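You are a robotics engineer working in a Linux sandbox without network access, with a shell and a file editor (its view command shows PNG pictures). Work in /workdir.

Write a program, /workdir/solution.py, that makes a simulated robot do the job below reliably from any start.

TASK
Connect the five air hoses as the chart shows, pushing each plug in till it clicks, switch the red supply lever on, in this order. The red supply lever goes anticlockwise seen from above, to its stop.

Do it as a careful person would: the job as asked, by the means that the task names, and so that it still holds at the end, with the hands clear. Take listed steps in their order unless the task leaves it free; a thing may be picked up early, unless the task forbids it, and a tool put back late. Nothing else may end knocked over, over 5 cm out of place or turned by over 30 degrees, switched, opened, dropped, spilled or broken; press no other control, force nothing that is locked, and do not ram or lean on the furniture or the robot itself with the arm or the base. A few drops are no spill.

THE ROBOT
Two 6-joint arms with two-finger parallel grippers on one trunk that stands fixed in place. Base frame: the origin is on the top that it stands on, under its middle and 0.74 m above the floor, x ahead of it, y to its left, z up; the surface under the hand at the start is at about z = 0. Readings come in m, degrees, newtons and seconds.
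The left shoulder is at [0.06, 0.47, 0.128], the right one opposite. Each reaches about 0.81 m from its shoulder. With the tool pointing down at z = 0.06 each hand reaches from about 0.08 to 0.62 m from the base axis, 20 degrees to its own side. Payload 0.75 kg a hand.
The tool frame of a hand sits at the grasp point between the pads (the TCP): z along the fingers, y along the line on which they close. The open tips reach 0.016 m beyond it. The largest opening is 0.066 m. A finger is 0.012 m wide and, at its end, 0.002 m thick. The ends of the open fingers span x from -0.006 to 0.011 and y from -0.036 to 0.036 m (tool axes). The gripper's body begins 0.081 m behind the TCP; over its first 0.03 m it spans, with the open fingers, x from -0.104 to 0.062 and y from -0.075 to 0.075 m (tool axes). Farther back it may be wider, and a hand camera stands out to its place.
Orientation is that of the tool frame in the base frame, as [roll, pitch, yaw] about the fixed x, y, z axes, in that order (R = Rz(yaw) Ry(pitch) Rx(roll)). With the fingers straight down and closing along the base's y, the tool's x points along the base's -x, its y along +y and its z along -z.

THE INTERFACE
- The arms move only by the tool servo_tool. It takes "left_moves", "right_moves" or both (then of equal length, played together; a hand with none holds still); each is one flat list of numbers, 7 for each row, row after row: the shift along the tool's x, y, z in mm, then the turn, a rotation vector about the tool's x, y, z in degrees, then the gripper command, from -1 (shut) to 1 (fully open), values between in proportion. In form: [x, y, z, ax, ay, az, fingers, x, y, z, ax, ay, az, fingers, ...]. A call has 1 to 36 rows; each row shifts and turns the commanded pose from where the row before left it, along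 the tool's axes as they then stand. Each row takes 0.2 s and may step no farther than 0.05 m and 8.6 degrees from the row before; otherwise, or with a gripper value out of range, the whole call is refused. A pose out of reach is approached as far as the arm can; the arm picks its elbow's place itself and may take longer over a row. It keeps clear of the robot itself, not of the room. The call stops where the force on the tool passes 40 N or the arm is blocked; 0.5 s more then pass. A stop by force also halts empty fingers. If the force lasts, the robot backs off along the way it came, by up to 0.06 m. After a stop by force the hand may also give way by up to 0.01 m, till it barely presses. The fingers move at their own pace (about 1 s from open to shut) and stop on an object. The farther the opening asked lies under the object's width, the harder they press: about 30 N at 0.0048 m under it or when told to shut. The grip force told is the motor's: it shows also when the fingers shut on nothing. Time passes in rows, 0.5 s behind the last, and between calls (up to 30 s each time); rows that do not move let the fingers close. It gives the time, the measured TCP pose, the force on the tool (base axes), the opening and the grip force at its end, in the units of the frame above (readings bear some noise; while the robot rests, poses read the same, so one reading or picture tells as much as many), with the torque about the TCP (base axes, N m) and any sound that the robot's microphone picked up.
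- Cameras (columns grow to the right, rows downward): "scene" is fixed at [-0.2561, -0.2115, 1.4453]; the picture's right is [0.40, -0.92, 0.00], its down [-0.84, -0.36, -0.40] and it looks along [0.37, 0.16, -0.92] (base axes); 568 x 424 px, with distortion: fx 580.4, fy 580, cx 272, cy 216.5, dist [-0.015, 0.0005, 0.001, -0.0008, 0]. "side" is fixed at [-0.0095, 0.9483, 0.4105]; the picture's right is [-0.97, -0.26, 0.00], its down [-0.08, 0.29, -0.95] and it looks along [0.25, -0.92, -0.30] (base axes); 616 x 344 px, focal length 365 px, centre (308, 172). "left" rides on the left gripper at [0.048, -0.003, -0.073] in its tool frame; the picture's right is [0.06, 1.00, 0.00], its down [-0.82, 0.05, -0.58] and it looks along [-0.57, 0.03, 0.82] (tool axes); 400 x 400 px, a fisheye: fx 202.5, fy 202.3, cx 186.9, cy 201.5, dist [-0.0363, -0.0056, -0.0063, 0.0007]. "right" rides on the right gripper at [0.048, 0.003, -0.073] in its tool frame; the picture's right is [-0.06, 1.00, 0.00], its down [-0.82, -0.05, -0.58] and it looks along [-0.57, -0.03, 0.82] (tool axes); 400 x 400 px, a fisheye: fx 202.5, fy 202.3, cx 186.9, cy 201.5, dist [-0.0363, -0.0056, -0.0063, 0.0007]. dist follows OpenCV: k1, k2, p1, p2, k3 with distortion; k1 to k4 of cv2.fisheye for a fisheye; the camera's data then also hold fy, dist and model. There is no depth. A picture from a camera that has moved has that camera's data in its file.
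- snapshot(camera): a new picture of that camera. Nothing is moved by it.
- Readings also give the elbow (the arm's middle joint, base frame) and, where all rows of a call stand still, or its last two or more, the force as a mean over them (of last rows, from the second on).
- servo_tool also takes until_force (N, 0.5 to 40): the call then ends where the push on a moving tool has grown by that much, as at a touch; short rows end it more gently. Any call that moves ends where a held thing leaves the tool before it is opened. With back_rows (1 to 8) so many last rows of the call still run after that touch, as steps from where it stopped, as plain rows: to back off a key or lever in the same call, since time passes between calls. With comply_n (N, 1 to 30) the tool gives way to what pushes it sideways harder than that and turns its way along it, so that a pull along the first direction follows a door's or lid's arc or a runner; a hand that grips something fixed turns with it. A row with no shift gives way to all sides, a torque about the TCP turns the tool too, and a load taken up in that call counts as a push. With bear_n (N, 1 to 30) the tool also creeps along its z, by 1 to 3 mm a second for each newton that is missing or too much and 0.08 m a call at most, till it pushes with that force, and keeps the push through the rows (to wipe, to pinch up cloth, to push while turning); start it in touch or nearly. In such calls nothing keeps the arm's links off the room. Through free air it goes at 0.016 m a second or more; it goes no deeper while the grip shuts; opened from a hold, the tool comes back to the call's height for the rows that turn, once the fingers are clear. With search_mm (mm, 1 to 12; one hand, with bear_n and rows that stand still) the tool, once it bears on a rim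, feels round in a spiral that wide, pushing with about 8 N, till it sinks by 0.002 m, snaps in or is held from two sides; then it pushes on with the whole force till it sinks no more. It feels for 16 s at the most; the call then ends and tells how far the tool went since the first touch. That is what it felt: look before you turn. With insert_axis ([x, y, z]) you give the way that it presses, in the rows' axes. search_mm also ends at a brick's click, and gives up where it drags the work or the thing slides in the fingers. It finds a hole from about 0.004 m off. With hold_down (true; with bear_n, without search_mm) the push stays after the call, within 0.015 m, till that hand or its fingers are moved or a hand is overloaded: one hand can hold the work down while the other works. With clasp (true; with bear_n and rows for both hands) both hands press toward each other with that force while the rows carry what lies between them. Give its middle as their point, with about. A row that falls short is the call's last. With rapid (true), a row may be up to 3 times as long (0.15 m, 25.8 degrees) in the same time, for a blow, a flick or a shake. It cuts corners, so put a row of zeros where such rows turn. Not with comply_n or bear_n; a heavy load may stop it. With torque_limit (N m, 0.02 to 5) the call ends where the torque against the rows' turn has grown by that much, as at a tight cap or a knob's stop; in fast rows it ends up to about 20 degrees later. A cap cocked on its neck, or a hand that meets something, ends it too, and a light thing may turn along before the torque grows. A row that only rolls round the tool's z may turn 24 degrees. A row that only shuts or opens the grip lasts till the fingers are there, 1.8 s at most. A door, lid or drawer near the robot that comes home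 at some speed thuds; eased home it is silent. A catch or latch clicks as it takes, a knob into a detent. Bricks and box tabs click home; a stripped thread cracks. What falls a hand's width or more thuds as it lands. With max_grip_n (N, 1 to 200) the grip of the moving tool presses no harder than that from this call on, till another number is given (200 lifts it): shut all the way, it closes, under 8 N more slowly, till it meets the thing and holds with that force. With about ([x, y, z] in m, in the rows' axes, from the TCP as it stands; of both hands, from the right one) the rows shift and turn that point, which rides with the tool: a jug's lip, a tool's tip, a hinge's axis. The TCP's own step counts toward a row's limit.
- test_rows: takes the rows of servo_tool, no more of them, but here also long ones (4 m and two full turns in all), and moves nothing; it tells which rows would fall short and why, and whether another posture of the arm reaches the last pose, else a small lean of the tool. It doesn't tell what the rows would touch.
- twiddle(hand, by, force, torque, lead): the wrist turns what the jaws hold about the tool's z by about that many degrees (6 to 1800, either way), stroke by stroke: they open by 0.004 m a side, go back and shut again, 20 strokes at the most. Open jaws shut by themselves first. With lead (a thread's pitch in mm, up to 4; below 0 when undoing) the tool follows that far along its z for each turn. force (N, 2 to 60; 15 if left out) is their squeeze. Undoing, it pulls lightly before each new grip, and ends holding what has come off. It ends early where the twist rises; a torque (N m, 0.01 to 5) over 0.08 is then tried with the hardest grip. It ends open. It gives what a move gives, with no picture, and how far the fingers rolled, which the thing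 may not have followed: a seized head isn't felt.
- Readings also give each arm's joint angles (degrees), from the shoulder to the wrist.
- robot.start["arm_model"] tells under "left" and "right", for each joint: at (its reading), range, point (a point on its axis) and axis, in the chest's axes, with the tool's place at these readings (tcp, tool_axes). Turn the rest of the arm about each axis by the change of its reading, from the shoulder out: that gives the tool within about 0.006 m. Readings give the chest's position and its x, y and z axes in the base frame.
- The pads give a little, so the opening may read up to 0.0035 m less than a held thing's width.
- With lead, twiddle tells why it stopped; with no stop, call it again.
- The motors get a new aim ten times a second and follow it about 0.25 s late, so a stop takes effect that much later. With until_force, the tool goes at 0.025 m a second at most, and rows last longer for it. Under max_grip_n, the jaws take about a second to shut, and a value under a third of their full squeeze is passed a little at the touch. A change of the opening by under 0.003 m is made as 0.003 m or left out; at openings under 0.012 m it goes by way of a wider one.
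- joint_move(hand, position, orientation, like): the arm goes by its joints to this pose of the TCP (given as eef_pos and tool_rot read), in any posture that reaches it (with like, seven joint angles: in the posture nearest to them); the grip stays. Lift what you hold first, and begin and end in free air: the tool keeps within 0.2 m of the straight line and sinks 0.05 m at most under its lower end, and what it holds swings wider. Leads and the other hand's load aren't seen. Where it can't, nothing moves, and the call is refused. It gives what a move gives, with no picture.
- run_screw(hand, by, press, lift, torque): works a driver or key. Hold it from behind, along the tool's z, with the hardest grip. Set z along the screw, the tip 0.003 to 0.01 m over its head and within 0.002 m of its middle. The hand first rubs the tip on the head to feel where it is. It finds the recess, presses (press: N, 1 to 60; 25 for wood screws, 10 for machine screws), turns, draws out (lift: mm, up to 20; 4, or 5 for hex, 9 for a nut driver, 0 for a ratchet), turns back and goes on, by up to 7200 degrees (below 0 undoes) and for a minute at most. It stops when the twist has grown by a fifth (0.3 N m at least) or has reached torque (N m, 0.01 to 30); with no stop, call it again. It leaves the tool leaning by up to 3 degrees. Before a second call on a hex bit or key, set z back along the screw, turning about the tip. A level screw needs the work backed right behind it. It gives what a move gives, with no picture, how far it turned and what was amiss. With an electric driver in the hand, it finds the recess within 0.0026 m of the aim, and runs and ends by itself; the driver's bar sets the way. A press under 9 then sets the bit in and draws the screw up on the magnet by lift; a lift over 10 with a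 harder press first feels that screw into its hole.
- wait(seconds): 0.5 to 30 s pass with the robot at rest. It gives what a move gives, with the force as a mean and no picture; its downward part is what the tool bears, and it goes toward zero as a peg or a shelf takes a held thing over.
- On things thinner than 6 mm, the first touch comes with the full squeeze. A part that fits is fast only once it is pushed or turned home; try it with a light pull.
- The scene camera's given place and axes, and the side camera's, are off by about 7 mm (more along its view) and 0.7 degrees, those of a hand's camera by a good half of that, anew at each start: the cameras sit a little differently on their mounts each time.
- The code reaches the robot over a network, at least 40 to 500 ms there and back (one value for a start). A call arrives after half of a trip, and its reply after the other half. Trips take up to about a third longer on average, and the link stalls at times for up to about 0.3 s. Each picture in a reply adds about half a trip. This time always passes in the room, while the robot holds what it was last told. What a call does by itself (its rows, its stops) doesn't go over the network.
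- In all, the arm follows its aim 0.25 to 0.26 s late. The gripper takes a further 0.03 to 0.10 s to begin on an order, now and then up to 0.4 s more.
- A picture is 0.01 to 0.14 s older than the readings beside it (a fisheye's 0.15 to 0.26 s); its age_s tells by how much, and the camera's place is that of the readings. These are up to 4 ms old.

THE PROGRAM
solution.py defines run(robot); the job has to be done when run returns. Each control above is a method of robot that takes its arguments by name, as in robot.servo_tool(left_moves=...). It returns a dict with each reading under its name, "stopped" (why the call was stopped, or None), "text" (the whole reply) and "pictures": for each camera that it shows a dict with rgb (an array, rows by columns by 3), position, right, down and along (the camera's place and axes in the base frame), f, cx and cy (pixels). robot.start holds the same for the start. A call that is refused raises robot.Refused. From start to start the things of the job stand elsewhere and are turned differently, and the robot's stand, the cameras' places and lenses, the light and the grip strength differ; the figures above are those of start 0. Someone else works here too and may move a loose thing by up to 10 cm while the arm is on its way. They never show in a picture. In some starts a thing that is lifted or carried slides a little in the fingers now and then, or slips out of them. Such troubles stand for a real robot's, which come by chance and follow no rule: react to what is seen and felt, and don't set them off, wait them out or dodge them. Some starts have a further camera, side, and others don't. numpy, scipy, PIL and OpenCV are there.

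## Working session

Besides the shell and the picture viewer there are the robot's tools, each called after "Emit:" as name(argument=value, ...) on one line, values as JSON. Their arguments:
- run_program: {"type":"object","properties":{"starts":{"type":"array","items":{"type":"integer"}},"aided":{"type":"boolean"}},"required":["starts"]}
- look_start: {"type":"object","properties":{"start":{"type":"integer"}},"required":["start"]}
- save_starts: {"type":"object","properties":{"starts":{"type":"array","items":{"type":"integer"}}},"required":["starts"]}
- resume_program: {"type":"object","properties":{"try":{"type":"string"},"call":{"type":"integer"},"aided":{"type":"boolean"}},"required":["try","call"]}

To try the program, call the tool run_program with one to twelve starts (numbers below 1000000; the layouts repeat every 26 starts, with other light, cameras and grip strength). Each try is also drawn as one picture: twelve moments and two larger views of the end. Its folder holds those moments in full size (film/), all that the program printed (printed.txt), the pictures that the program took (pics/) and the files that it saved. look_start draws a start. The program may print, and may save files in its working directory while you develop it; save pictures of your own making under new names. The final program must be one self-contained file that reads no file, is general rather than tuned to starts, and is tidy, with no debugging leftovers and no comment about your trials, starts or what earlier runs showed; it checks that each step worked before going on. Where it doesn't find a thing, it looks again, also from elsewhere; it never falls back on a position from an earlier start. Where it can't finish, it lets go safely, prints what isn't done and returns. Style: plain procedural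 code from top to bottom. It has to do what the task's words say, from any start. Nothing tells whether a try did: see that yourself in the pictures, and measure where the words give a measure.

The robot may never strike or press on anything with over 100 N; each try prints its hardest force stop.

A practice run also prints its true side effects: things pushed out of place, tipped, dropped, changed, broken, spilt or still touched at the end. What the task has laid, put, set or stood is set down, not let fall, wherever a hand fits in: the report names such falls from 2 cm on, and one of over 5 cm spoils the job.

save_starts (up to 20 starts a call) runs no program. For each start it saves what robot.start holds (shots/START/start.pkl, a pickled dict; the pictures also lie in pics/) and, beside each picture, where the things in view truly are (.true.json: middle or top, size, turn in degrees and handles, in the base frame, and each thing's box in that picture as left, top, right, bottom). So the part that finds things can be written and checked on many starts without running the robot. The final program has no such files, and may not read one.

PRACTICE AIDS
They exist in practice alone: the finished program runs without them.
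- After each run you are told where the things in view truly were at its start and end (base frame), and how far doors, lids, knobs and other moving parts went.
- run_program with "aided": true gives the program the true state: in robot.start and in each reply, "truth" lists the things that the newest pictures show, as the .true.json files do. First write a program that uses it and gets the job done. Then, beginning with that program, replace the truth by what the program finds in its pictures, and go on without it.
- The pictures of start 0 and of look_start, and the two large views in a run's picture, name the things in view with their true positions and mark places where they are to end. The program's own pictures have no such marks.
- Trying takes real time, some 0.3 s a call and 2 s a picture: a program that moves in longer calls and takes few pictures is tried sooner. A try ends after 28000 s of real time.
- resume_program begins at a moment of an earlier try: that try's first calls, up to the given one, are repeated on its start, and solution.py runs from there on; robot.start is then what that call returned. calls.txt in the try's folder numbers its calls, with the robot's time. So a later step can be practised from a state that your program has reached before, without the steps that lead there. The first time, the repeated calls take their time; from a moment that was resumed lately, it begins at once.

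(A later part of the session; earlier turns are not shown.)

```bash
cd /workdir && show(){ sed -n "/pic $2 /,/pic $3 /p" runs/$1/dev.txt | sed 's/  */ /g' | cut -c1-170; echo; }; show 012_start3 139 146;  show 012_start3 158 168; show 012_start3 282 309; show 012_start12 386 425
```

```text
 [pic 139 right]
 held True score 0.39 body 1.00 hose 0.90 [ 0.2 -0.6 13.9] [ 0.4 6.3 -0.1] TRUTH err [ 3.6 1.4 -3.1] pitch err 3.1
 NOT SEATED
 [pic 148 right]
 [pic 151 right]
 [pic 152 left]
 [pic 154 left]
 look 4 yel(0.18,-0.01,-87) bla(0.21,-0.02,64) blu(0.20,-0.11,71) red(0.29,0.12,-85) blu(0.15,-0.31,-51) gre(0.25,0.35,107) bla(0.11,-0.35,-94) red(0.25,0.47,98)
 [pic 158 right]
 closer blue [ 0.147 -0.308] cost -2.1 -> (array([ 0.145, -0.307]), -52)
325 right blue [ 0.145 -0.307] [-62. 0. 20.] 0.038 grasp 1.0 cost -2.0 -> MAIN 1
 down [-0.3 0.4 -0.2] gap 1.7 [-0.2 1.8 4.5] width 16.8 lifted 16.8
 [pic 165 right]
 NOT SEATED
 [pic 173 right]
 [pic 176 right]
 [pic 177 left]
 [pic 179 left]
 look 4 yel(0.18,-0.01,-86) bla(0.21,-0.02,64) blu(0.21,-0.10,92) red(0.29,0.12,-83) blu(0.20,-0.34,-59) gre(0.25,0.35,106) bla(0.11,-0.35,-94) red(0.25,0.47,95)
 [pic 183 right]
 closer red [0.29 0.121] cost 0.4 -> (array([0.291, 0.122]), -83)
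 [pic 185 right]
 closer blue [ 0.214 -0.099] cost 1.0 -> (array([ 0.214, -0.1 ]), 91)
381 right blue [ 0.214 -0.1 ] [91. 0. 10.] 0.038 grasp 1.0 cost 1.0 -> SUPPLY P2
 down [-0.4 0.2 0.8] gap 2.8 [1.2 1.2 3.3] width 16.8 lifted 16.8
 [pic 192 right]
 line [0.4 4.6 8.5] [2. 0. 2.]
 line [-0.9 0.8 2. ] [2.3 3.9 8.8]
 [pic 196 right]
 held True score 0.39 body 1.00 hose 0.80 [ 1.1 -0.5 13. ] [-0.1 7.4 -0.1] TRUTH err [ 2.7 2. -1.7] pitch err 2.4
 NOT SEATED
 [pic 206 right]
 [pic 209 right]
 [pic 210 left]
 [pic 212 left]
 look 4 bla(0.21,-0.02,61) yel(0.18,-0.01,-87) blu(0.15,-0.16,-77) blu(0.13,0.07,58) red(0.29,0.12,-85) bla(0.11,-0.35,-92) gre(0.25,0.35,111) red(0.25,0.47,95)
 [pic 216 right]
 closer red [0.29 0.121] cost 0.8 -> (array([0.29 , 0.122]), -83)
 [pic 220 left]
 closer blue [0.126 0.073] cost 1.4 -> (array([0.126, 0.071]), 57)
458 left blue [0.126 0.071] [57. 0. 10.] 0.038 grasp 1.3 cost 1.4 -> SUPPLY P2
 down [-0.4 0.2 -1. ] gap 0.9 [ 0.6 -4.4 2.7] width 16.8 lifted 16.8
 [pic 227 left]
 line [ 0.3 -4. 5.1] [2. 0. 2.]
 line [ 0.8 -1.1 1. ] [ 2.2 -3.4 6.3]
 [pic 231 left]
 held True score 0.42 body 1.00 hose 0.80 [ 2.1 0.5 10.5] [0.2 9.3 1.8] TRUTH err [ 1. 0.5 -1.6] pitch err 1.0
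 mouth [-0.1 -0.2 -0.1]
 line [ 1.1 -0.9 0. ] [ 2.2 -3.4 6.3]
 line [0.2 0.2 0.5] [ 3.2 -4.2 6.3]
 press 8.0 0 [ 3. -0.2 -1.1] [-8.5 12.4 2.6] 16.8 
 press 5.0 4 [ 4.5 0.5 -0.8] [-7.8 8.9 0.4] 16.8 
 press 6.5 8 [ 9.2 0.7 -0.8] [-8.6 4.7 -1.6] 16.8 
 press 11.2 13 [10.8 0.8 -1. ] [-16.7 8.9 1.1] 16.8 
 press 12.8 18 [11.7 0.8 -1.1] [-23.3 10.3 0. ] 16.8 
 press 13.7 22 [15.9 1.1 -0.9] [-24.4 6.4 -0.1] 16.8 SNAP
 press 13.6 0 [15.9 0.3 -1.1] [-2.6 3.4 1.4] 16.8 SNAP
The blue hose has clicked into SUPPLY P2
 [pic 244 left]
 [pic 247 left]
 [pic 248 right]
 look 3 red(0.29,0.12,-87) gre(0.25,0.35,107) blu(0.15,-0.15,-67) bla(0.11,-0.35,-96) bla(0.21,-0.02,61) yel(0.18,-0.01,-83) red(0.25,0.47,96)
 [pic 250 left]
 closer green [0.251 0.353] cost 2.2 -> (array([0.251, 0.353]), 106)
516 left green [0.251 0.353] [106. 0. 10.] 0.038 grasp 1.9 cost 2.9 -> START 1
 down [-0.4 0.1 0.2] gap 2.2 [-0.1 -1.2 4.2] width 17.5 lifted 17.5
 [pic 257 left]
 not seen score 0.44 body 0.32 hose 0.00
 [pic 265 left]
 [pic 268 left]
 [pic 269 right]
 look 3 red(0.29,0.12,-86) blu(0.15,-0.15,-73) gre(0.25,0.37,77) bla(0.11,-0.35,-92) bla(0.21,-0.02,61) yel(0.18,-0.01,-83) red(0.25,0.47,97)
 [pic 271 left]
 closer green [0.246 0.374] cost 2.8 -> (array([0.246, 0.373]), 77)
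557 left green [0.246 0.373] [77. 0. 10.] 0.038 grasp 3.0 cost 2.8 -> START 1
 down [-0.8 0.6 -0.6] gap 1.4 [ 1.6 -1. 3.5] width 17.2 lifted 17.2
 [pic 278 left]
 line [ 4.6 -3.7 2.8] [2. 0. 2.]
 line [-0.8 -0.7 1.7] [ 6. -3.1 4.4]
 [pic 282 left]
 held True score 0.40 body 1.00 hose 0.80 [3.6 0.3 8. ] [ 1.3 12. 0.8] TRUTH err [-1.2 0.1 1.1] pitch err -2.8
 mouth [-0.1 0.6 -0.2]
 line [-0.3 -0.9 1.6] [ 6. -3.1 4.4]
 line [-0.3 0.1 0.7] [ 5.7 -3.9 5.7]
 press 8.0 0 [-0.3 0.1 -3.1] [-13.7 10.4 2.8] 17.2 
 press 4.0 4 [-0.3 0.2 -3.1] [-9.7 1.3 2.7] 17.2 
 press 4.0 8 [ 2.3 1.1 -2.3] [-11.8 5.7 -4.9] 17.2 
 press 0.3 0 [ 2.1 0.6 -2.1] [-3. 4.1 -3.5] 17.2 
 line [-1.4 -0.1 0.4] [ 5.7 -3.9 5.7]
 [pic 290 left]
 held True score 0.40 body 1.00 hose 0.85 [ 2. 0.4 10.2] [0.2 3.4 0.1] TRUTH err [ 0.5 0.6 -1. ] pitch err 1.9
 line [-1.9 1.5 0.7] [ 5.7 -3.9 5.7]
 [pic 292 left]
 held True score 0.40 body 1.00 hose 1.00 [2.5 0.4 9.7] [0.6 4.3 0.2] TRUTH err [ 0.4 0.2 -0.4] pitch err 0.5
 mouth [-0.2 0.4 -0.2]
 line [0. 2. 1.2] [ 5.7 -3.9 5.7]
 line [ 0.2 -0.1 -0.9] [ 5.7 -2.2 6.7]
 line [ 0.5 0.4 -0.1] [ 5.9 -2.3 5.9]
 press 8.0 0 [ 3.8 0.5 -2.5] [-12.1 9.2 -0.1] 17.2 
 press 5.8 4 [ 3.9 0.7 -2.4] [-10.3 5.4 -3.7] 17.2 
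 press 5.9 8 [ 4.3 0.7 -2.4] [-12.4 4.3 -2.8] 17.2 
 press 2.3 0 [ 4.5 0.4 -2.3] [-0.7 0. -1.4] 17.2 
 line [-1.5 -0.5 0. ] [ 5.9 -2.3 5.9]
 [pic 301 left]
 held True score 0.42 body 1.00 hose 0.80 [2. 0.5 9.7] [0.2 1.2 1.2] TRUTH err [ 1. 1. -0.4] pitch err 4.5
 mouth [-0.1 0.4 -0.1]
 line [-1.9 -0.5 -0.8] [ 5.9 -2.3 5.9]
 press 8.0 0 [-0.5 -1.2 -0.9] [-11. 7.6 0.3] 17.2 
 press 4.0 4 [-0.5 -1.2 -0.9] [-9.6 2.1 -1.4] 17.2 
 press 4.0 8 [-0.5 -1.1 -0.9] [-12.7 1.3 2.7] 17.2 
 press -2.5 0 [-1.1 -0.3 -2.4] [ 5.7 -7. -1.8] 17.2 
 line [-1.8 -1.3 -1. ] [ 5.9 -2.3 5.9]
 [pic 308 left]
 held True score 0.42 body 1.00 hose 0.80 [2.2 0.3 1.6] [ 3. -41.3 -4. ] TRUTH err [-1.5 0.4 13.8] pitch err 47.0
 NOT SEATED
 [pic 317 left]
 [pic 320 left]
 [pic 321 right]
 look 3 red(0.19,0.10,-86) yel(0.16,0.00,-78) blu(0.16,-0.14,-95) bla(0.11,-0.35,-95) bla(0.21,-0.02,61) gre(0.23,0.34,32) red(0.32,0.38,40)
 [pic 323 left]
 closer black [ 0.207 -0.02 ] cost -0.7 -> (array([ 0.209, -0.02 ]), 64)
655 left black [ 0.209 -0.02 ] [-116. 0. 10.] 0.038 grasp 0.3 cost -0.4 -> (array([0.085, 0.12 ]), 93)
 down [ 0.7 0.2 -0.3] gap 1.6 [ 0.5 -0.1 3.7] width 16.8 lifted 16.8
 [pic 337 left]
 [pic 340 left]
 [pic 341 right]
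 look 3 red(0.19,0.10,-83) bla(0.09,0.12,100) yel(0.16,-0.01,-83) blu(0.10,-0.02,-71) bla(0.10,-0.23,-83) gre(0.23,0.34,32) red(0.32,0.38,41)
 [pic 343 right]
 closer black [ 0.1 -0.228] cost -1.4 -> (array([ 0.099, -0.227]), -91)
697 right black [ 0.099 -0.227] [-81. 0. 10.] 0.038 grasp 0.8 cost -2.3 -> CYLINDER B
 down [-0.5 0.7 0.8] gap 2.7 [-0.5 1.1 4. ] width 16.8 lifted 16.8
 [pic 350 right]
 line [2.8 2.1 2.6] [2. 0. 2.]
 [pic 353 right]
 held True score 0.40 body 1.00 hose 0.60 [ 0.7 -0.7 13.9] [ 1.6 7.7 -0.4] TRUTH err [ 2.2 1.8 -3. ] pitch err 2.5
 mouth [-0.4 0.5 -0.5]
 line [3.3 2.8 1.9] [2. 0. 2.]
 line [0.5 0.1 1.2] [4.8 2.4 3.6]
 line [ 0.5 1. -0.2] [5.2 2.5 4.6]
 line [-0.1 0.2 -0.4] [5.6 3.3 4.5]
 press 8.0 0 [ 5.1 1. -1.7] [-9.2 -4.6 -2.4] 16.8 
 press 7.1 4 [ 5.5 0.9 -1.7] [-8. -1.2 -4. ] 16.8 
 press 7.5 8 [ 6. 0.9 -1.9] [-11.2 -1.6 -3.6] 16.8 
 press 8.0 13 [ 7.3 1. -1.5] [-15.1 -1.4 -3.8] 16.8 
 press 9.3 18 [10.1 0.6 -1. ] [-19.7 -2.4 -5.6] 16.8 
 press 12.1 22 [10.5 0.6 -1.1] [-28.7 -3.8 -0.2] 16.8 
 press 12.5 26 [11.1 0.5 -1.3] [-32.7 -4. -0.2] 16.8 
 press 13.1 30 [13.2 0.6 -1.4] [-33.6 -2.7 -3.2] 16.8 
 press 11.2 0 [13.5 0.3 -1.2] [-1.8 -2.8 -4.2] 16.8 
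 press 10.5 0 [13.1 0.1 -1.3] [ 0.1 -0.9 -2.9] 25.7 
 [pic 370 right]
 again score 0.40 body 1.00 hose 0.80 [ 2. -0.6 19. ] [ 0.6 -3.9 -0.7] TRUTH err [ 3.9 1.9 -5. ] pitch err 9.7
 press 8.0 0 [11.7 -0.3 -0.9] [3.9 2.1 0.4] 16.8 
 press 13.7 4 [11.9 -0.2 -0.9] [-9.4 -4.5 -0.9] 16.8 
 press 13.9 8 [12.3 -0.1 -0.6] [-11.8 -2.7 0.6] 16.8 
 press 14.3 13 [13.2 -0. -0.8] [-16.1 -2.8 0.4] 16.8 
 press 15.2 18 [13.8 0.1 -0.7] [-22.6 -3.9 -0.3] 16.8 
 press 15.6 22 [14.3 0.3 -0.8] [-24.3 -2.7 -0.1] 16.8 
 press 15.6 26 [18.7 -0. 0.6] [-22.7 0. 0. ] 16.8 SNAP
 press 13.6 0 [18.7 -0.3 0.7] [ 4.1 -0.9 0.4] 16.8 SNAP
The black hose has clicked into CYLINDER B
 [pic 382 right]
 [pic 385 right]
 [pic 386 left]
 look 3 bla(0.14,-0.03,113) blu(0.19,-0.14,-57) yel(0.16,-0.01,-85) red(0.19,0.10,-79) red(0.32,0.38,42) gre(0.23,0.34,32)
 [pic 388 right]
 closer red [0.193 0.1 ] cost 0.9 -> (array([0.194, 0.101]), -83)
 [pic 392 left]
 closer blue [ 0.185 -0.136] cost 2.7 -> (array([ 0.186, -0.136]), -59)
786 left blue [ 0.186 -0.136] [-79. 0. 20.] 0.038 grasp 5.3 cost 5.3 -> MAIN 1
 down [-0.4 0.4 0.2] gap 2.2 [ 0.6 -2.6 3.5] width 16.8 lifted 16.8
 [pic 399 left]
 line [ 1. -4. 7.3] [2. 0. 2.]
 line [-0.4 -1.3 1. ] [ 2.9 -3.4 8.2]
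 [pic 403 left]
 held True score 0.41 body 1.00 hose 1.00 [-8.8 0.6 10.8] [ 5. 48.7 9.3] TRUTH err [ 4.6 1. -2.3] pitch err -27.8
 NOT SEATED
 [pic 412 left]
 [pic 415 left]
 [pic 416 right]
 look 3 red(0.19,0.10,-82) yel(0.23,-0.01,-52) blu(0.12,-0.12,-72) gre(0.23,0.34,32) bla(0.21,-0.01,79) red(0.32,0.38,38)
 [pic 418 right]
 closer red [0.193 0.1 ] cost 1.5 -> (array([0.195, 0.101]), -78)
838 right red [0.195 0.101] [-58. 12. 0.] 0.038 grasp 6.7 cost 1.2 -> CYLINDER A
 down [ 0.6 -1.9 0.3] gap 0.3 [ -3.2 -15.9 3.3] width 16.8 lifted 16.8
 [pic 425 right]
 STOPPED right 857.2 stopped in row 12 (right hand): the force on the tool passed its limit at 46 N (the readings are fro
 NOT SEATED
 STOPPED right 860.3 stopped in row 5 (right hand): the force on the tool passed its limit at 48 N (the readings are from
 [pic 435 right]
 [pic 438 right]
 [pic 439 left]
 look 3 yel(0.17,-0.03,-65) blu(0.18,-0.14,-49) red(0.20,0.24,46) gre(0.23,0.34,34) bla(0.16,-0.04,107) red(0.18,-0.01,-45)
 [pic 441 left]
 closer red [0.197 0.244] cost 0.1 -> (array([0.198, 0.242]), 46)
888 left red [0.198 0.242] [46. 0. 10.] 0.038 grasp 2.2 cost 1.2 -> MAIN 4
 down [-0.9 0.5 -0.1] gap 1.7 [ 0.8 -1.1 3.9] width 16.8 lifted 16.8
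 [pic 448 left]
 line [ 0. -3.4 9. ] [2. 0. 2.]
 line [ 0.1 -0.5 3.1] [ 2. -2.9 8.8]
 line [-0.6 0.7 0.8] [ 2.1 -3.4 11.5]
 [pic 453 left]
 held True score 0.42 body 1.00 hose 1.00 [ 1.9 0.4 11.9] [-0.2 7.9 1.9] TRUTH err [ 3.1 0.9 -2.2] pitch err 1.8
 mouth [-0.1 -0.2 -0.1]
 line [0.5 0.5 0.8] [ 2.1 -3.4 11.5]
 line [-0.3 0.6 0. ] [ 2.5 -2.9 12.2]
 press 8.0 0 [ 3.6 -0.9 -1.4] [-8. 18.5 -1.6] 16.8 
 press 5.6 4 [ 3.4 -0.8 -1.5] [-8. 8.6 -0.4] 16.8 
 press 5.4 8 [ 7.2 0.3 -1.9] [-7.9 -0.5 2.4] 16.8 
 press 9.2 13 [10.6 0.5 -1.5] [-15.9 9.4 -1.6] 16.8 
 STOPPED left 924.8 stopped in row 5 (left hand): the arm was blocked; the commanded pose is now the measured one
 press 12.6 18 [11. 0.2 -2. ] [ 5.2 -13.6 5.7] 16.8 
 NOT SEATED
 [pic 469 left]
 [pic 472 left]
 [pic 473 right]
 [pic 475 right]
 [pic 479 left]
 look 5 red(0.18,0.02,41) yel(0.17,-0.03,-62) bla(0.15,-0.04,78) blu(0.17,-0.14,-49) red(0.20,0.21,58) gre(0.16,0.32,43)
 [pic 481 left]
 closer green [0.159 0.325] cost -1.8 -> (array([0.16 , 0.323]), 42)
976 left green [0.16 0.323] [42. 0. 10.] 0.038 grasp 2.0 cost -1.2 -> START 1
 down [0.8 0.2 0.4] gap 2.3 [-0.5 0.2 4.4] width 16.8 lifted 16.8
 [pic 488 left]
 line [ 3.3 -3.8 3.3] [2. 0. 2.]
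 line [-0.9 0.1 0.7] [ 4.8 -3.3 4.8]
 [pic 492 left]
 held True score 0.40 body 1.00 hose 0.75 [ 2.5 0.4 11.6] [0.9 6.7 1.5] TRUTH err [ 1.6 0.2 -1.2] pitch err 2.5
 mouth [-0.3 0.4 -0.3]
 line [-0.2 0.9 -0.1] [ 4.8 -3.3 4.8]
 line [-0.4 -2.4 1. ] [ 4.6 -2.5 4.7]
 line [ 0.3 -0.5 0.7] [ 4.3 -4.5 5.6]
 press 8.0 0 [ 1.6 -0.7 -1. ] [-11.9 10.4 3.7] 16.8 
 press 4.0 4 [ 1.7 -0.5 -1. ] [-9.7 6.3 2.8] 16.8 
 press 4.0 8 [ 1.7 -0.4 -1. ] [-14.6 4.1 5.4] 16.8 
 press -0.3 0 [ 1.8 -0.6 -1. ] [-0.2 0.2 0.2] 16.8 
 line [ 0.1 -0.6 0.3] [ 4.3 -4.5 5.6]
 [pic 501 left]
 held True score 0.42 body 1.00 hose 0.70 [ 2.6 0.3 11. ] [0.8 4. 0.8] TRUTH err [ 0.7 0.9 -0.3] pitch err 4.0
 mouth [-0. 0.6 0. ]
 line [ 0.4 1.7 -0.2] [ 4.3 -4.5 5.6]
 line [0. 0.2 0.1] [ 4.7 -3. 5.4]
 press 8.0 0 [ 2.6 0. -1.5] [-11.8 10.2 3.6] 16.8 
 press 4.6 4 [ 3.8 0.4 -1.3] [-10. 6.7 0.1] 16.8 
 press 5.8 8 [ 5. 0.8 -1.4] [-11.9 4.7 2.4] 16.8 
 press 7.0 13 [ 7.9 1. -1.5] [-15. 4.4 -1.9] 16.8 
 press 9.9 18 [ 8.4 1.1 -1.4] [-24.5 7.5 -3.9] 16.8 
 press 10.4 22 [ 8.6 1.1 -1.5] [-26.6 4.5 -0.1] 16.8 
 press 10.6 26 [ 9.1 1. -1.7] [-31.5 5.6 -0.3] 16.8 
 press 11.1 30 [10. 1.2 -1.9] [-34.5 6.9 -1.3] 16.8 
 press 8.0 0 [10.8 0.8 -1.9] [ 2.6 -3. -0.6] 16.8 
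 press 7.4 0 [10. -0.5 -1.7] [-0.4 0.8 -1.6] 25.7 
 [pic 516 left]
 again score 0.38 body 1.00 hose 0.80 [ 3.2 0.5 16.1] [ 0.6 -7.3 1.6] TRUTH err [ 1.6 0.6 -1.3] pitch err 8.3
 press 8.0 0 [ 9.1 0. -1.3] [-0.6 3.2 0.1] 17.2 
 press 11.1 4 [ 9.2 0.5 -1.3] [-8.7 3.2 2.9] 17.2 
 press 11.2 8 [ 9.6 0.5 -1.2] [-10.9 3.9 0.7] 17.2 
 press 11.6 13 [10.3 0.8 -1.1] [-15.5 2.8 1.9] 16.8 
 press 12.3 18 [11.1 1. -1.2] [-19.9 3.3 3.9] 16.8 
 press 13.1 22 [11.6 1.2 -1.1] [-28.6 9.4 1.4] 16.8 
 press 13.6 26 [17.2 1.2 -0.4] [-29.6 5.7 0.2] 16.8 SNAP
 press 13.6 0 [17.6 0.8 -0.2] [0.1 1.7 1. ] 16.8 SNAP
The green hose has clicked into START 1
 [pic 528 left]
 [pic 531 left]
 [pic 532 right]
 look 3 red(0.19,0.01,0) bla(0.15,-0.04,-111) red(0.19,0.19,51) blu(0.18,-0.14,-53) yel(0.17,-0.02,-65)
 [pic 534 right]
 [pic 536 right]
 closer blue [ 0.175 -0.142] cost 3.0 -> (array([ 0.176, -0.145]), -53)
1071 right blue [ 0.176 -0.145] [-53. 0. 10.] 0.038 grasp 0.3 cost 3.3 -> MAIN 1
 down [ 0.4 -1. -0.5] gap 1.4 [-0.4 1.4 2.7] width 14.8 lifted 14.8
 [pic 543 right]
 line [0.5 4.7 6. ] [2. 0. 2.]
 line [0.1 1.6 0.1] [2.4 4. 7.1]
 [pic 547 right]
 held True score 0.38 body 1.00 hose 0.80 [7. 0. 1.9] [-0.7 25.2 27.4] TRUTH err [0.7 2.1 0.8] pitch err 1.0
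 mouth [-0.1 0.1 -0.3]
 line [0.4 2.3 0.5] [2.4 4. 7.1]
 line [-0.2 -0.6 -0.1] [2.7 5.9 7.5]
 press 8.0 0 [0.5 1.7 0. ] [ -8.5 -15.3 2.1] 14.8 
 press 4.0 4 [ 0.5 1.7 -0.1] [-10.3 -12.3 2.6] 14.8 
 press 4.0 8 [ 0.5 1.8 -0.2] [-14.3 -10.2 4.7] 14.8 
 press -1.5 0 [0.4 2.1 0.2] [-1.7 -1.1 2.5] 14.8 
 line [-0.2 0.1 4.3] [2.7 5.9 7.5]
 line [-1.3 0.8 2.2] [ 2.6 6. 11.2]
 [pic 556 right]
 held True score 0.39 body 1.00 hose 0.80 [7.2 0. 2.2] [-0.6 25.7 29.2] TRUTH err [0.2 1.9 0.2] pitch err -0.1
 mouth [-0.1 0.5 -0.3]
 line [-0.6 -0.9 -3.4] [ 2.6 6. 11.2]
 line [ 0.3 -0.7 -0.7] [2.1 5.3 8.3]
 press 8.0 0 [-0.9 3.8 -1. ] [-7.2 -9.4 0.8] 14.8 
 press 4.0 4 [-0.9 4.7 -1.3] [-5.7 3. 1.8] 14.8 
 press 4.0 8 [-0.9 4.8 -1.4] [-9.9 1.6 4.1] 14.8 
 press -2.9 0 [-1. 2.5 -2.4] [ 1.1 5.4 -0.1] 14.8 
 line [-0.7 0.9 4.7] [2.1 5.3 8.3]
 line [ 0.6 -0. 0.5] [ 1.5 6.1 12.3]
 [pic 565 right]
 held True score 0.39 body 1.00 hose 0.80 [ 6.7 -0. 2.2] [-0.8 23.3 29.2] TRUTH err [1. 2. 0.9] pitch err 1.8
 mouth [-0.2 0.2 -0.5]
 line [ 1.3 -2.2 -4.6] [ 1.5 6.1 12.3]
 line [-0. 0.7 0.2] [2.6 4.2 8.4]
 press 8.0 0 [ 2.7 0.6 -0.6] [ -6.8 -13.7 1.9] 14.8 
 press 4.7 4 [ 4.1 0.6 -0.5] [ -8.5 -10.2 0.9] 14.8 
 press 6.1 8 [ 8.2 0.3 -0.8] [-8.3 -5. -2.6] 14.8 
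 press 10.2 13 [ 9. 0.5 -0.8] [-17.3 -9.4 0.3] 14.8 
 press 11.0 18 [10.4 0.7 -0.9] [-19.8 -3.3 1.2] 14.8 
 STOPPED right 1138.8 stopped in row 4 (right hand): the arm was blocked; the commanded pose is now the measured one
 press 12.4 22 [12. 0.2 -0.8] [-0.6 -2. -1. ] 14.8 
 NOT SEATED
 [pic 582 right]
 [pic 585 right]
 [pic 586 left]
 [pic 588 left]
 [pic 592 right]
 [pic 596 left]
 [pic 600 right]
 [pic 604 left]
 [pic 608 right]
 [pic 612 left]
 [pic 616 right]
 [pic 620 left]
 [pic 624 right]
 look 12 red(0.19,0.19,50) blu(0.13,-0.11,-86) red(0.20,0.01,-8) yel(0.21,-0.01,-30)
< truncated lines 325-1088 >
...7 1.1 2.6] [2.3 2.7 8.4]
 line [ 0.5 -0.3 -1. ] [ 3. 3.6 10.6]
 line [-1.1 -0.3 -1.4] [3.4 3.3 9.7]
 line [0.4 0.9 1.5] [2.5 3. 8.5]
 press 8.0 0 [0. 1.8 0.1] [ -6.8 -12.5 -1.3] 17.0 
 press 4.0 4 [ 0.2 1.7 -0.1] [-4.2 4.8 2.2] 17.0 
 press 4.0 8 [ 0.6 1.4 -0.9] [-9.4 -1.6 -1.7] 17.0 
 press -1.4 0 [ 2.2 -0. -2.6] [ 1.2 1.4 -0.4] 17.0 
 line [-0. 0.5 3.9] [2.9 3.8 9.8]
 line [ 0.8 -0.8 -2.5] [ 2.9 4.2 13.1]
 [pic 408 right]
 held True score 0.42 body 1.00 hose 0.95 [ 2.2 -0. 11.3] [0.1 3.6 1.6] TRUTH err [ 0.3 1.2 -0.7] pitch err 2.5
 mouth [-0.1 -0.1 -0.1]
 line [ 0.1 -0.9 -5.6] [ 2.9 4.2 13.1]
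 line [-0.9 0.2 -0.2] [2.9 3.4 8.3]
 press 8.0 0 [-0.3 2.2 -0.6] [ -7.5 -12.9 -0.4] 17.0 
 press 4.0 4 [-0.3 2.6 -0.7] [-4.5 2.7 3.1] 17.0 
 press 4.0 8 [-0.1 2.7 -0.7] [-8.6 1.9 3. ] 17.0 
 press -2.1 0 [-0.5 0.4 -5.6] [1.7 6. 0.7] 17.0 
 line [0.2 0.5 2.9] [2.9 3.4 8.3]
 [pic 416 right]
 held True score 0.42 body 1.00 hose 0.80 [ 2.4 0.1 10.2] [-0.2 2.4 1.5] TRUTH err [0.6 1.9 1.4] pitch err 3.7
 mouth [-0.1 -0. -0.1]
 line [-0.6 -0.7 -0.6] [2.9 3.4 8.3]
 press 8.0 0 [-0.5 2.9 0.4] [ -7.1 -12.9 -1.7] 17.0 
 press 4.0 4 [-0.5 3. 0.2] [-4. 2.2 2.3] 17.0 
 press 4.0 8 [-0.4 3.1 0.1] [-9.2 1. 3.2] 17.0 
 press -2.4 0 [-0.7 -0. -5.4] [ 0.5 1.9 -1.1] 17.0 
 line [-0.2 0.1 4.3] [2.9 3.4 8.3]
 line [0.2 1.7 2.1] [ 2.8 3.5 12. ]
 [pic 424 right]
 held True score 0.41 body 1.00 hose 1.00 [ 2.1 0. 10.5] [0.5 0.8 1.3] TRUTH err [0.2 1.8 1. ] pitch err 4.9
 mouth [-0.1 0.1 -0.1]
 line [ 0.4 0.5 -4.1] [ 2.8 3.5 12. ]
 line [-0. 0.4 -1.2] [3.1 4. 8.5]
 line [-0.2 -0.7 -0. ] [3. 4.3 7.4]
 press 8.0 0 [0.4 3.2 0.3] [ -7.2 -13.2 -0.6] 17.0 
 press 4.0 4 [0.4 3.3 0. ] [-2. 9.5 5.4] 17.0 
 press 4.0 8 [ 0.5 3.4 -0.8] [-4.6 11.5 4.9] 17.0 
 press -1.5 0 [-0.7 0.6 -5.2] [4.4 8.9 1.2] 17.0 
 NOT SEATED
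 [pic 441 right]
 [pic 444 right]
 [pic 445 left]
 look 3 red(0.15,-0.14,-41) bla(0.12,-0.13,-85) blu(0.16,-0.24,-57) red(0.15,0.16,43) yel(0.15,0.28,61) blu(0.14,0.09,72) bla(0.08,0.21,95)
 [pic 447 left]
 closer red [0.151 0.157] cost -0.7 -> (array([0.15 , 0.154]), 43)
849 left red [0.15 0.154] [43. 0. 10.] 0.038 grasp 1.7 cost 0.7 -> MAIN 4
 down [-0.3 -0.1 0.4] gap 2.3 [ 0.3 -1.5 3.4] width 17.0 lifted 17.0
 [pic 454 left]
 line [-0.5 -3.2 6.1] [2. 0. 2.]
 line [-0.3 -0. 0.7] [ 1.6 -2.7 7.2]
 [pic 458 left]
 held True score 0.45 body 1.00 hose 1.00 [ 2. 0.1 12. ] [-0.1 8.9 -1. ] TRUTH err [ 1.2 1.2 -0.7] pitch err 2.4
 mouth [ 0.1 -0.2 0.1]
 line [ 0.8 -0.7 1.9] [ 1.6 -2.7 7.2]
 line [-1.1 0.5 -0.2] [ 2.2 -3.3 8.8]
 press 8.0 0 [ 3.3 -0.3 0.2] [-5.7 14.1 -1. ] 17.0 
 press 5.3 4 [ 4.5 -0.1 -0.3] [-5. 6.5 -0.3] 17.0 
 press 6.5 8 [ 5.8 0.1 -0.2] [-10.4 8.7 -1.1] 17.0 
 press 7.8 13 [9.7 0.1 0.2] [-17.3 13.2 -1.3] 17.0 
 STOPPED left 879.4 stopped in row 5 (left hand): the arm was blocked; the commanded pose is now the measured one
 press 11.7 18 [9.7 0.2 0.4] [-2.2 9.8 -5.1] 17.0 
 NOT SEATED
 [pic 474 left]
 [pic 477 left]
 [pic 478 right]
 [pic 480 right]
 look 4 blu(0.14,0.09,75) red(0.16,0.01,24) red(0.16,-0.14,-14) bla(0.12,-0.14,-59) blu(0.16,-0.24,-57) bla(0.03,0.17,67) yel(0.15,0.28,74)
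 [pic 482 right]
 closer red [0.159 0.007] cost -1.0 -> (array([0.159, 0.008]), 20)
917 right red [0.159 0.008] [20. 0. 10.] 0.038 grasp 0.8 cost -0.2 -> MAIN 4
 down [0.5 0.4 1. ] gap 2.8 [0.2 1. 3.7] width 17.0 lifted 17.0
 [pic 489 right]
 line [-0. 3.5 4.8] [2. 0. 2.]
 line [0.4 0.1 1.6] [2. 3. 6.1]
 [pic 493 right]
 held True score 0.42 body 1.00 hose 1.00 [ 1.7 0.1 10.9] [1. 8.5 0. ] TRUTH err [ 0.9 1.6 -0.5] pitch err 1.4
 mouth [0.1 0.1 0.1]
 line [-0.3 0.5 2.3] [2. 3. 6.1]
 line [-0.3 1.1 1.9] [1.7 3.5 8. ]
 line [ 0.2 -0.4 -0.2] [1.5 4.4 9.6]
 press 8.0 0 [ 1.4 1.4 -0.1] [ -7.6 -13.3 0.7] 17.0 
 press 4.0 4 [ 1.6 1.4 -0.2] [-4.9 0.5 1.8] 17.0 
 press 4.0 8 [ 5.3 0.7 -0.2] [-6.5 3.4 0.6] 17.0 
 press 7.3 13 [9.2 0.5 0.3] [-14.3 -7.4 -3.2] 17.0 
 press 11.2 18 [10.4 0.7 0.3] [-23.1 -11.4 -1.3] 17.0 
 STOPPED right 948.5 stopped in row 4 (right hand): the arm was blocked; the commanded pose is now the measured one
 press 12.4 22 [10.5 0.4 0.3] [-1.4 -3.7 -1.7] 17.0 
 NOT SEATED
 [pic 512 right]
 [pic 515 right]
 [pic 516 left]
 [pic 518 left]
 [pic 522 right]
 [pic 526 left]
 look 6 red(0.16,-0.02,50) yel(0.15,0.28,72) blu(0.14,0.09,74) red(0.16,-0.14,-16) bla(0.12,-0.14,-60) blu(0.16,-0.24,-58) bla(0.03,0.17,71)
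 [pic 528 left]
 closer black [0.033 0.168] cost -0.7 -> (array([0.032, 0.167]), 71)
1008 left black [0.032 0.167] [61. 0. 10.] 0.038 grasp 1.0 cost -1.4 -> MAIN 2
 down [ 0.1 0.9 -1. ] gap 0.9 [-2. -0.4 7.8] width 17.0 lifted 17.0
 [pic 535 left]
 line [ 0.5 -3.4 8. ] [2. 0. 2.]
 line [-0.4 -0.9 0.7] [ 2.4 -2.9 8.8]
 [pic 539 left]
 held True score 0.46 body 1.00 hose 0.80 [ 2.6 0.3 10. ] [ 0. 6.6 -0. ] TRUTH err [ 1.2 1.4 -0.2] pitch err 2.8
 mouth [ 0. -1.4 0.1]
 line [ 0.2 -0.2 0.5] [ 2.4 -2.9 8.8]
 press 8.0 0 [ 3. -0.1 0.6] [-7.6 17. 1.1] 17.0 
 press 5.0 4 [ 3.1 -0.1 0.3] [-3.4 -6. 6.4] 17.0 
 press 5.1 8 [ 6. -0.1 -0.9] [-10.3 4.7 2.1] 17.0 
 press 8.0 13 [10.7 0.1 -0.7] [-14. 3.3 0.8] 17.0 
 STOPPED left 1036.4 stopped in row 5 (left hand): the arm was blocked; the commanded pose is now the measured one
 press 12.7 18 [11.7 0. -0.9] [0.1 0. 0.1] 17.0 
 NOT SEATED
 [pic 554 left]
 [pic 557 left]
 [pic 558 right]
 look 3 blu(0.14,0.09,75) bla(0.08,0.18,70) blu(0.16,-0.24,-60) yel(0.15,0.28,73) red(0.16,-0.14,-14) red(0.16,-0.02,42) bla(0.06,-0.01,155)
 [pic 560 right]
 closer red [ 0.159 -0.135] cost 0.0 -> (array([ 0.159, -0.137]), -18)
1068 right red [ 0.159 -0.137] [-18. 0. 10.] 0.038 grasp 0.0 cost 0.0 -> MAIN 4
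 down [-0.4 0. 0.7] gap 2.6 [-0.3 1.5 4.2] width 14.8 lifted 14.8
 [pic 567 right]
 line [-1. 3.4 4.9] [2. 0. 2.]
 line [0.1 0.7 2.1] [1.2 2.9 6.2]
 [pic 571 right]
 held True score 0.44 body 1.00 hose 0.80 [ 3.3 -0. 8.2] [ -0.6 14.4 -23.9] TRUTH err [-0.1 1.2 0.7] pitch err -0.5
 mouth [-0.1 0.1 -0.1]
 line [0.9 0.3 1.7] [1.2 2.9 6.2]
 line [ 0.4 -0.8 1. ] [2. 3.1 7.7]
 line [0.5 0.8 2.6] [2.3 2.4 8.5]
 line [-0.2 1. 1. ] [ 2.7 3. 10.8]
 line [0.3 0.9 0.4] [ 2.5 3.9 11.6]
 line [-0.3 -0.6 -1.2] [ 2.8 4.7 11.9]
 press 8.0 0 [-0.9 3.5 2.3] [ -6.1 -11. -0.5] 14.8 
 press 4.0 4 [-0.8 3.8 2.3] [-5.7 -1. 2.6] 14.8 
 press 4.0 8 [-0.8 3.8 2.1] [-8.8 3.5 2.5] 14.8 
 press -2.8 0 [-0.7 2.3 1. ] [1.2 3.6 0.4] 14.8 
 line [0.9 2.3 3.7] [ 2.5 4.2 10.9]
 line [-0.4 -1.1 -0.5] [ 3.3 6.1 14.1]
 [pic 584 right]
 held True score 0.43 body 1.00 hose 0.80 [ 3.5 -0. 8. ] [ -0.7 14.6 -24.3] TRUTH err [-0.7 1.8 0.9] pitch err -1.0
 mouth [ 0. -0. 0.1]
 line [-0.6 -1.1 -4. ] [ 3.3 6.1 14.1]
 line [-0.7 -1.3 -1.7] [ 2.8 5.2 10.7]
 line [0.8 0.9 2.2] [2.2 4. 9.2]
 line [-0.2 -1.8 -1.2] [ 2.8 4.8 11.1]
 line [-0.3 2.7 3.4] [ 2.7 3.3 10.1]
 line [-1.1 -2. -1.8] [ 2.4 5.6 12.9]
 press 8.0 0 [-1.3 4.5 2.3] [-6.3 -9.8 -0.6] 14.8 
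 press 4.0 4 [-1.2 4.6 2.2] [-6.8 -4.1 1.3] 14.8 
 press 4.0 8 [-1.1 4.7 2.2] [-11. -5. 1.] 14.8 
 press -3.1 0 [-1.4 3.6 2.5] [1.4 4.3 0.1] 14.8 
 line [0.4 2.2 3. ] [ 1.4 3.9 11.4]
 line [ 0.1 -1.1 -0.6] [ 1.8 5.8 13.9]
 [pic 597 right]
 held True score 0.43 body 1.00 hose 0.80 [ 3.1 -0.1 8.6] [-0.7 14.2 34.3] TRUTH err [0.7 1.6 0.5] pitch err -0.2
 mouth [0. 0.1 0.1]
 line [-0.9 -2.7 -3.7] [ 1.8 5.8 13.9]
 line [2.5 3.3 4.6] [ 1. 3.4 10.8]
 line [-1.5 -2.4 -4. ] [ 3.1 6.2 14.7]
 line [-0.1 0.1 0.2] [ 1.9 4.2 11.3]
 press 8.0 0 [-0.8 3.9 0. ] [-5. -7.5 0.3] 14.8 
 press 4.0 4 [-0.8 4.1 0. ] [-6.6 -2.3 1.2] 14.8 
 press 4.0 8 [-0.7 4.1 0. ] [-9.4 2.3 2. ] 14.8 
 press -2.7 0 [-0.8 2.4 -0.5] [ 0.7 3.3 -0.1] 14.8 
 line [0.5 1.7 4.9] [ 1.9 4.2 11.3]
 line [-0.7 -0.7 -0.7] [ 2.3 5.6 15.5]
 [pic 608 right]
 held True score 0.42 body 1.00 hose 0.80 [3.5 0. 8.1] [-0.6 14.7 29.5] TRUTH err [0.4 1.5 0.4] pitch err -0.4
 mouth [-0. 0.2 -0. ]
 line [-0.4 -2.5 -4.9] [ 2.3 5.6 15.5]
 line [ 0.2 0.6 -0.2] [ 2. 3.5 11.4]
 press 8.0 0 [-1.2 1.9 0.2] [ -6.8 -11. -1.4] 14.8 
 press 4.0 4 [-1.2 2.2 0.2] [-7.2 -5.2 -0.9] 14.8 
 press 4.0 8 [-1.1 2.3 0.1] [-10.8 -0.6 2.8] 14.8 
 press -3.1 0 [-1.2 1.7 0.2] [ 0.9 1.8 -0.7] 14.8 
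 line [-0.2 1.8 6.1] [ 2. 3.5 11.4]
 line [-0.5 0.5 -0.8] [ 1.8 5. 16.5]
 [pic 617 right]
 held True score 0.42 body 1.00 hose 0.80 [3.4 0.1 8.1] [-0.3 14.7 29.4] TRUTH err [-0.3 1.4 0. ] pitch err -0.9
 mouth [-0. 0.2 -0.1]
 line [-0.2 1.2 -2.4] [ 1.8 5. 16.5]
 line [-0.3 -0.8 -3.8] [ 1.6 6. 14.4]
 line [ 0.2 -0.9 -0.7] [ 1.4 5.3 11.2]
 line [-1.3 -0.5 -0.6] [ 1.5 4.6 10.6]
 press 8.0 0 [2.1 2. 0.5] [-3.9 -9.3 -0.9] 14.8 
 press 4.1 4 [3.2 2. 0.3] [-5.4 -2.3 1.3] 14.8 
 press 5.2 8 [4.6 2.1 0.6] [-10. -6.2 -0.3] 14.8 
 press 6.6 13 [9.5 2. 0.5] [-12.6 -4.3 -1.6] 14.8 
 press 11.5 18 [10.8 2.2 0.4] [-20.2 -7.3 -1.1] 14.8 
 STOPPED right 1187.2 stopped in row 4 (right hand): the arm was blocked; the commanded pose is now the measured one
 press 12.8 22 [15. 1.6 0.5] [ 2.5 -0.6 -3.6] 14.8 SNAP
The red hose has clicked into MAIN 4
 [pic 631 right]
 [pic 634 right]
 [pic 635 left]
 look 3 bla(0.12,-0.15,-78) blu(0.16,-0.24,-58) blu(0.14,0.09,71) yel(0.15,0.28,73) bla(0.08,0.18,75) red(0.19,0.07,38)
 [pic 637 right]
 closer black [ 0.123 -0.148] cost -0.5 -> (array([ 0.123, -0.147]), -80)
1207 right black [ 0.123 -0.147] [-80. 0. 10.] 0.038 grasp 2.0 cost -0.3 -> CYLINDER B
 down [ 0.3 -0.1 0.3] gap 2.2 [0.4 0.5 4.1] width 17.0 lifted 17.0
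 [pic 644 right]
 line [1.2 5.2 1.7] [2. 0. 2.]
 line [-0.3 0.1 0.2] [3. 4.5 3.4]
 [pic 648 right]
 held True score 0.44 body 1.00 hose 0.70 [ 1.8 -0. 12.2] [-0.2 8.6 -1.7] TRUTH err [ 2. 1.4 -0.6] pitch err 1.6
 mouth [0.1 0.2 0.1]
 line [ 0.8 -0.8 -0. ] [3. 4.5 3.4]
 line [ 0.4 -0.3 0.5] [3.7 3.8 3.4]
 press 8.0 0 [ 3.4 0.5 -2.1] [-10. -6.9 2.9] 17.0 
 press 5.4 4 [ 5.3 0.5 -2.1] [-5.9 -1.6 0.4] 17.0 
 press 7.3 8 [ 6.4 0.3 -2. ] [-9.6 -1.4 -0.9] 17.0 
 press 8.4 13 [11. 0.2 -1.3] [-11.9 0.3 -3.8] 17.0 
 press 13.0 18 [12.5 0.4 -1.4] [-22.6 -7.1 -1.6] 17.0 
 press 14.5 22 [16.6 0.2 -1. ] [-25. -5.2 -2.1] 17.0 SNAP
 press 13.6 0 [16.5 -0.1 -1. ] [-2.2 -4.9 -2.1] 17.0 SNAP
The black hose has clicked into CYLINDER B
 [pic 661 right]
 [pic 664 right]
 [pic 665 left]
 look 3 blu(0.14,-0.06,119) red(0.15,-0.02,96) bla(0.10,0.00,100) blu(0.26,-0.38,-70) yel(0.12,0.18,74)
 [pic 667 right]
 closer red [ 0.154 -0.02 ] cost -5.7 -> (array([ 0.154, -0.023]), 95)
1260 right red [ 0.154 -0.023] [-95. -12. -15.] 0.038 grasp 2.8 cost -4.7 -> (array([ 0.103, -0.249]), -60)
 down [ 0.3 -1.8 0.9] gap 0.7 [-1.3 -7.1 7.8] width 16.3 lifted 16.3
 [pic 681 right]
 [pic 684 right]
 [pic 685 left]
 look 3 blu(0.13,-0.06,116) blu(0.26,-0.38,-71) yel(0.12,0.18,74) red(0.10,-0.24,-97) bla(0.06,-0.06,-88)
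 [pic 688 right]
 closer black [ 0.057 -0.059] cost -1.7 -> (array([ 0.054, -0.061]), 113)
1307 right black [ 0.054 -0.061] [123. -12. 20.] 0.038 grasp 2.1 cost -1.8 -> MAIN 2
 down [ 0.8 -3.6 1.2] gap 1.2 [ -0.4 -14.7 12.5] width 16.3 lifted 16.3
 [pic 695 right]
 line [0.7 5.2 4. ] [2. 0. 2.]
 line [0.6 0.8 0.5] [2.6 4.5 5.4]
 [pic 699 right]
 held True score 0.41 body 1.00 hose 0.60 [ 0.5 -0.2 15.1] [-0.9 18.7 14.3] TRUTH err [ 1.2 1.7 -0.2] pitch err 0.1
 mouth [-0. -0.7 0. ]
 line [-0.4 1.6 1.3] [2.6 4.5 5.4]
 line [0.3 0. 1.5] [2.2 5.8 6.5]
 line [ 0.4 -0. 0.9] [2.5 5.9 7.7]
 line [-0.1 0.9 1.5] [2.9 5.8 8.5]
 line [-0.3 0.3 0.2] [2.8 6.6 9.9]
 press 8.0 0 [1.4 1.5 0.2] [-6.6 -9.7 1.4] 14.8 
 press 4.0 4 [1.4 1.6 0.1] [-6.7 -3. 1.7] 14.8 
 press 4.0 8 [1.8 0.8 0. ] [-10.6 -5.6 0. ] 14.8 
 press -0.2 0 [ 1.3 1.1 -0.4] [-0.1 4.3 3.1] 14.8 
 line [-0. 0.3 3.7] [2.8 6.6 9.9]
 line [ 0.3 -0.9 -0.4] [ 2.8 6.9 13. ]
 [pic 711 right]
 held True score 0.44 body 1.00 hose 0.70 [ 1.1 0.1 16.4] [-0.6 17.5 32.3] TRUTH err [ 1.7 1.9 -0.7] pitch err 0.6
 mouth [-0. -0.7 -0. ]
 line [ 0.2 -1.5 -3.6] [ 2.8 6.9 13. ]
 line [ 0.1 1.8 -0.7] [2.9 5.6 9.9]
 line [-0.4 -0.7 -1.7] [3. 7.1 9.3]
 line [ 0.6 -0.7 -0.3] [2.7 6.6 7.8]
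 press 8.0 0 [ 0.3 4.4 -0.7] [-6.9 -9.3 -0.6] 14.8 
 press 4.0 4 [ 0.4 4.6 -0.7] [-7.3 -6.3 0.7] 14.8 
 press 4.0 8 [ 0.3 4.7 -0.8] [-9.2 3.6 2.7] 14.8 
 press -1.7 0 [ 0.1 3.9 -1.5] [ 0.1 0.3 -0.9] 14.8 
 line [1. 0.1 5.9] [2.7 6.6 7.8]
 line [0. 0.1 0.4] [ 3.5 6.7 12.8]
 [pic 722 right]
 held True score 0.45 body 1.00 hose 0.75 [ 0.7 -0. 17.3] [-0.4 15.3 31.4] TRUTH err [ 1.8 1.6 -0.7] pitch err 2.7
 mouth [-0. -0.8 0. ]
 line [-0.4 -1.8 -5.3] [ 3.5 6.7 12.8]
 line [-0.9 1.5 0.6] [3.2 5.2 8.3]
 line [ 0.6 -0.6 0.1] [2.4 6.5 8.8]
 press 8.0 0 [ 0.9 3.9 -1.2] [-6.5 -7. 0.7] 14.8 
 press 4.0 4 [ 1. 4.1 -1.2] [-6.8 -3.8 2.2] 14.8 
 press 4.0 8 [ 1. 4.2 -1.2] [-9.2 4. 3.3] 14.8 
 press -1.0 0 [ 0.9 3.5 -1. ] [0.9 2.9 0.1] 14.8 
 line [ 0.1 -1. 5.2] [2.4 6.5 8.8]
 line [1.1 0.9 1. ] [ 2.6 5.7 13.2]
 [pic 732 right]
 held True score 0.44 body 1.00 hose 0.75 [ 0.6 -0.2 17.5] [-0.5 15. 30.8] TRUTH err [ 2.3 1.5 -0.9] pitch err 2.8
 mouth [-0. -0.7 -0. ]
 line [ 0.9 -0.1 -5. ] [ 2.6 5.7 13.2]
 line [ 0.3 0. -0.8] [3.3 5.6 8.9]
 line [-0.8 0.3 -0.8] [3.6 5.6 8.2]
 line [0.3 0.1 1.3] [2.9 5.9 7.5]
 line [-0.1 0.4 1.4] [3.2 5.9 8.6]
 line [1.3 0.3 1.3] [3.1 6.2 9.8]
 press 8.0 0 [1. 3.1 1.2] [-6.5 -8.4 -1.1] 14.8 
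 press 4.0 4 [1. 3.3 1. ] [-8.1 -4.1 0.9] 14.8 
 press 4.0 8 [1.1 3.5 1. ] [-10.5 1.7 3.1] 14.8 
 press -0.9 0 [1. 2.7 1.1] [ 0.2 -0.1 -0.6] 14.8 
 line [-1.7 -0.4 0.7] [ 4.3 6.5 10.9]
 [pic 744 right]
 held True score 0.45 body 1.00 hose 0.75 [ 0.4 -0.2 17.8] [-0.4 14.7 30.3] TRUTH err [ 2.1 1.1 -1.6] pitch err 2.6
 mouth [ 0. -0.6 0.1]
 line [-1.9 -0.2 -2.2] [ 4.3 6.5 10.9]
 line [-0.4 0.6 -0.2] [2.7 6.3 9. ]
 press 8.0 0 [3.4 1.5 0.1] [-5.1 -8.6 -1.1] 14.8 
 press 5.4 4 [ 4.9 1.5 -0.3] [-7.2 -7.6 -2.2] 14.8 
 press 6.9 8 [ 6. 1.5 -0.2] [-9.3 -4.3 -2.6] 14.8 
 press 8.0 13 [10.4 1.6 -0.2] [-12.6 -1.5 -3.5] 14.8 
 press 12.4 18 [10.6 1.7 -0.3] [-20.7 -4.4 -0.3] 14.8 
 STOPPED right 1424.4 stopped in row 4 (right hand): the arm was blocked; the commanded pose is now the measured one
 press 12.6 22 [10.5 1.4 -0.2] [ 0.3 -1.4 -1.3] 14.8 
 NOT SEATED
 [pic 762 right]
 [pic 765 right]
 [pic 766 left]
 look 3 blu(0.13,-0.06,116) red(0.06,-0.21,-153) blu(0.26,-0.38,-71) yel(0.12,0.18,74) bla(0.03,-0.07,109)
 [pic 768 right]
 closer red [ 0.055 -0.211] cost -2.9 -> (array([ 0.055, -0.21 ]), -149)
1459 right red [ 0.055 -0.21 ] [31. 0. 10.] 0.038 grasp 1.5 cost -1.3 -> (array([ 0.139, -0.252]), -20)
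 down [ 0.3 0.6 -0.1] gap 1.9 [-0.3 1.5 4.4] width 16.6 lifted 16.6
 [pic 783 right]
 [pic 786 right]
 [pic 787 left]
 look 3 blu(0.14,-0.06,116) bla(0.14,-0.10,94) red(0.14,-0.25,-41) blu(0.26,-0.38,-69) yel(0.12,0.18,74)
 [pic 789 right]
 closer blue [ 0.138 -0.055] cost -1.3 -> (array([ 0.139, -0.055]), 117)
1504 right blue [ 0.139 -0.055] [117. 0. 10.] 0.038 grasp 0.0 cost -1.5 -> (array([0.157, 0. ]), 70)
 down [ 0.4 -0.1 -0.2] gap 1.8 [0.7 1.5 3. ] width 17.0 lifted 17.0
Not done: not connected: blue hose to SUPPLY P2, blue hose to MAIN 1, yellow hose to START 2, red hose to CYLINDER A, black hose to MAIN 2; the supply lever is left off
```

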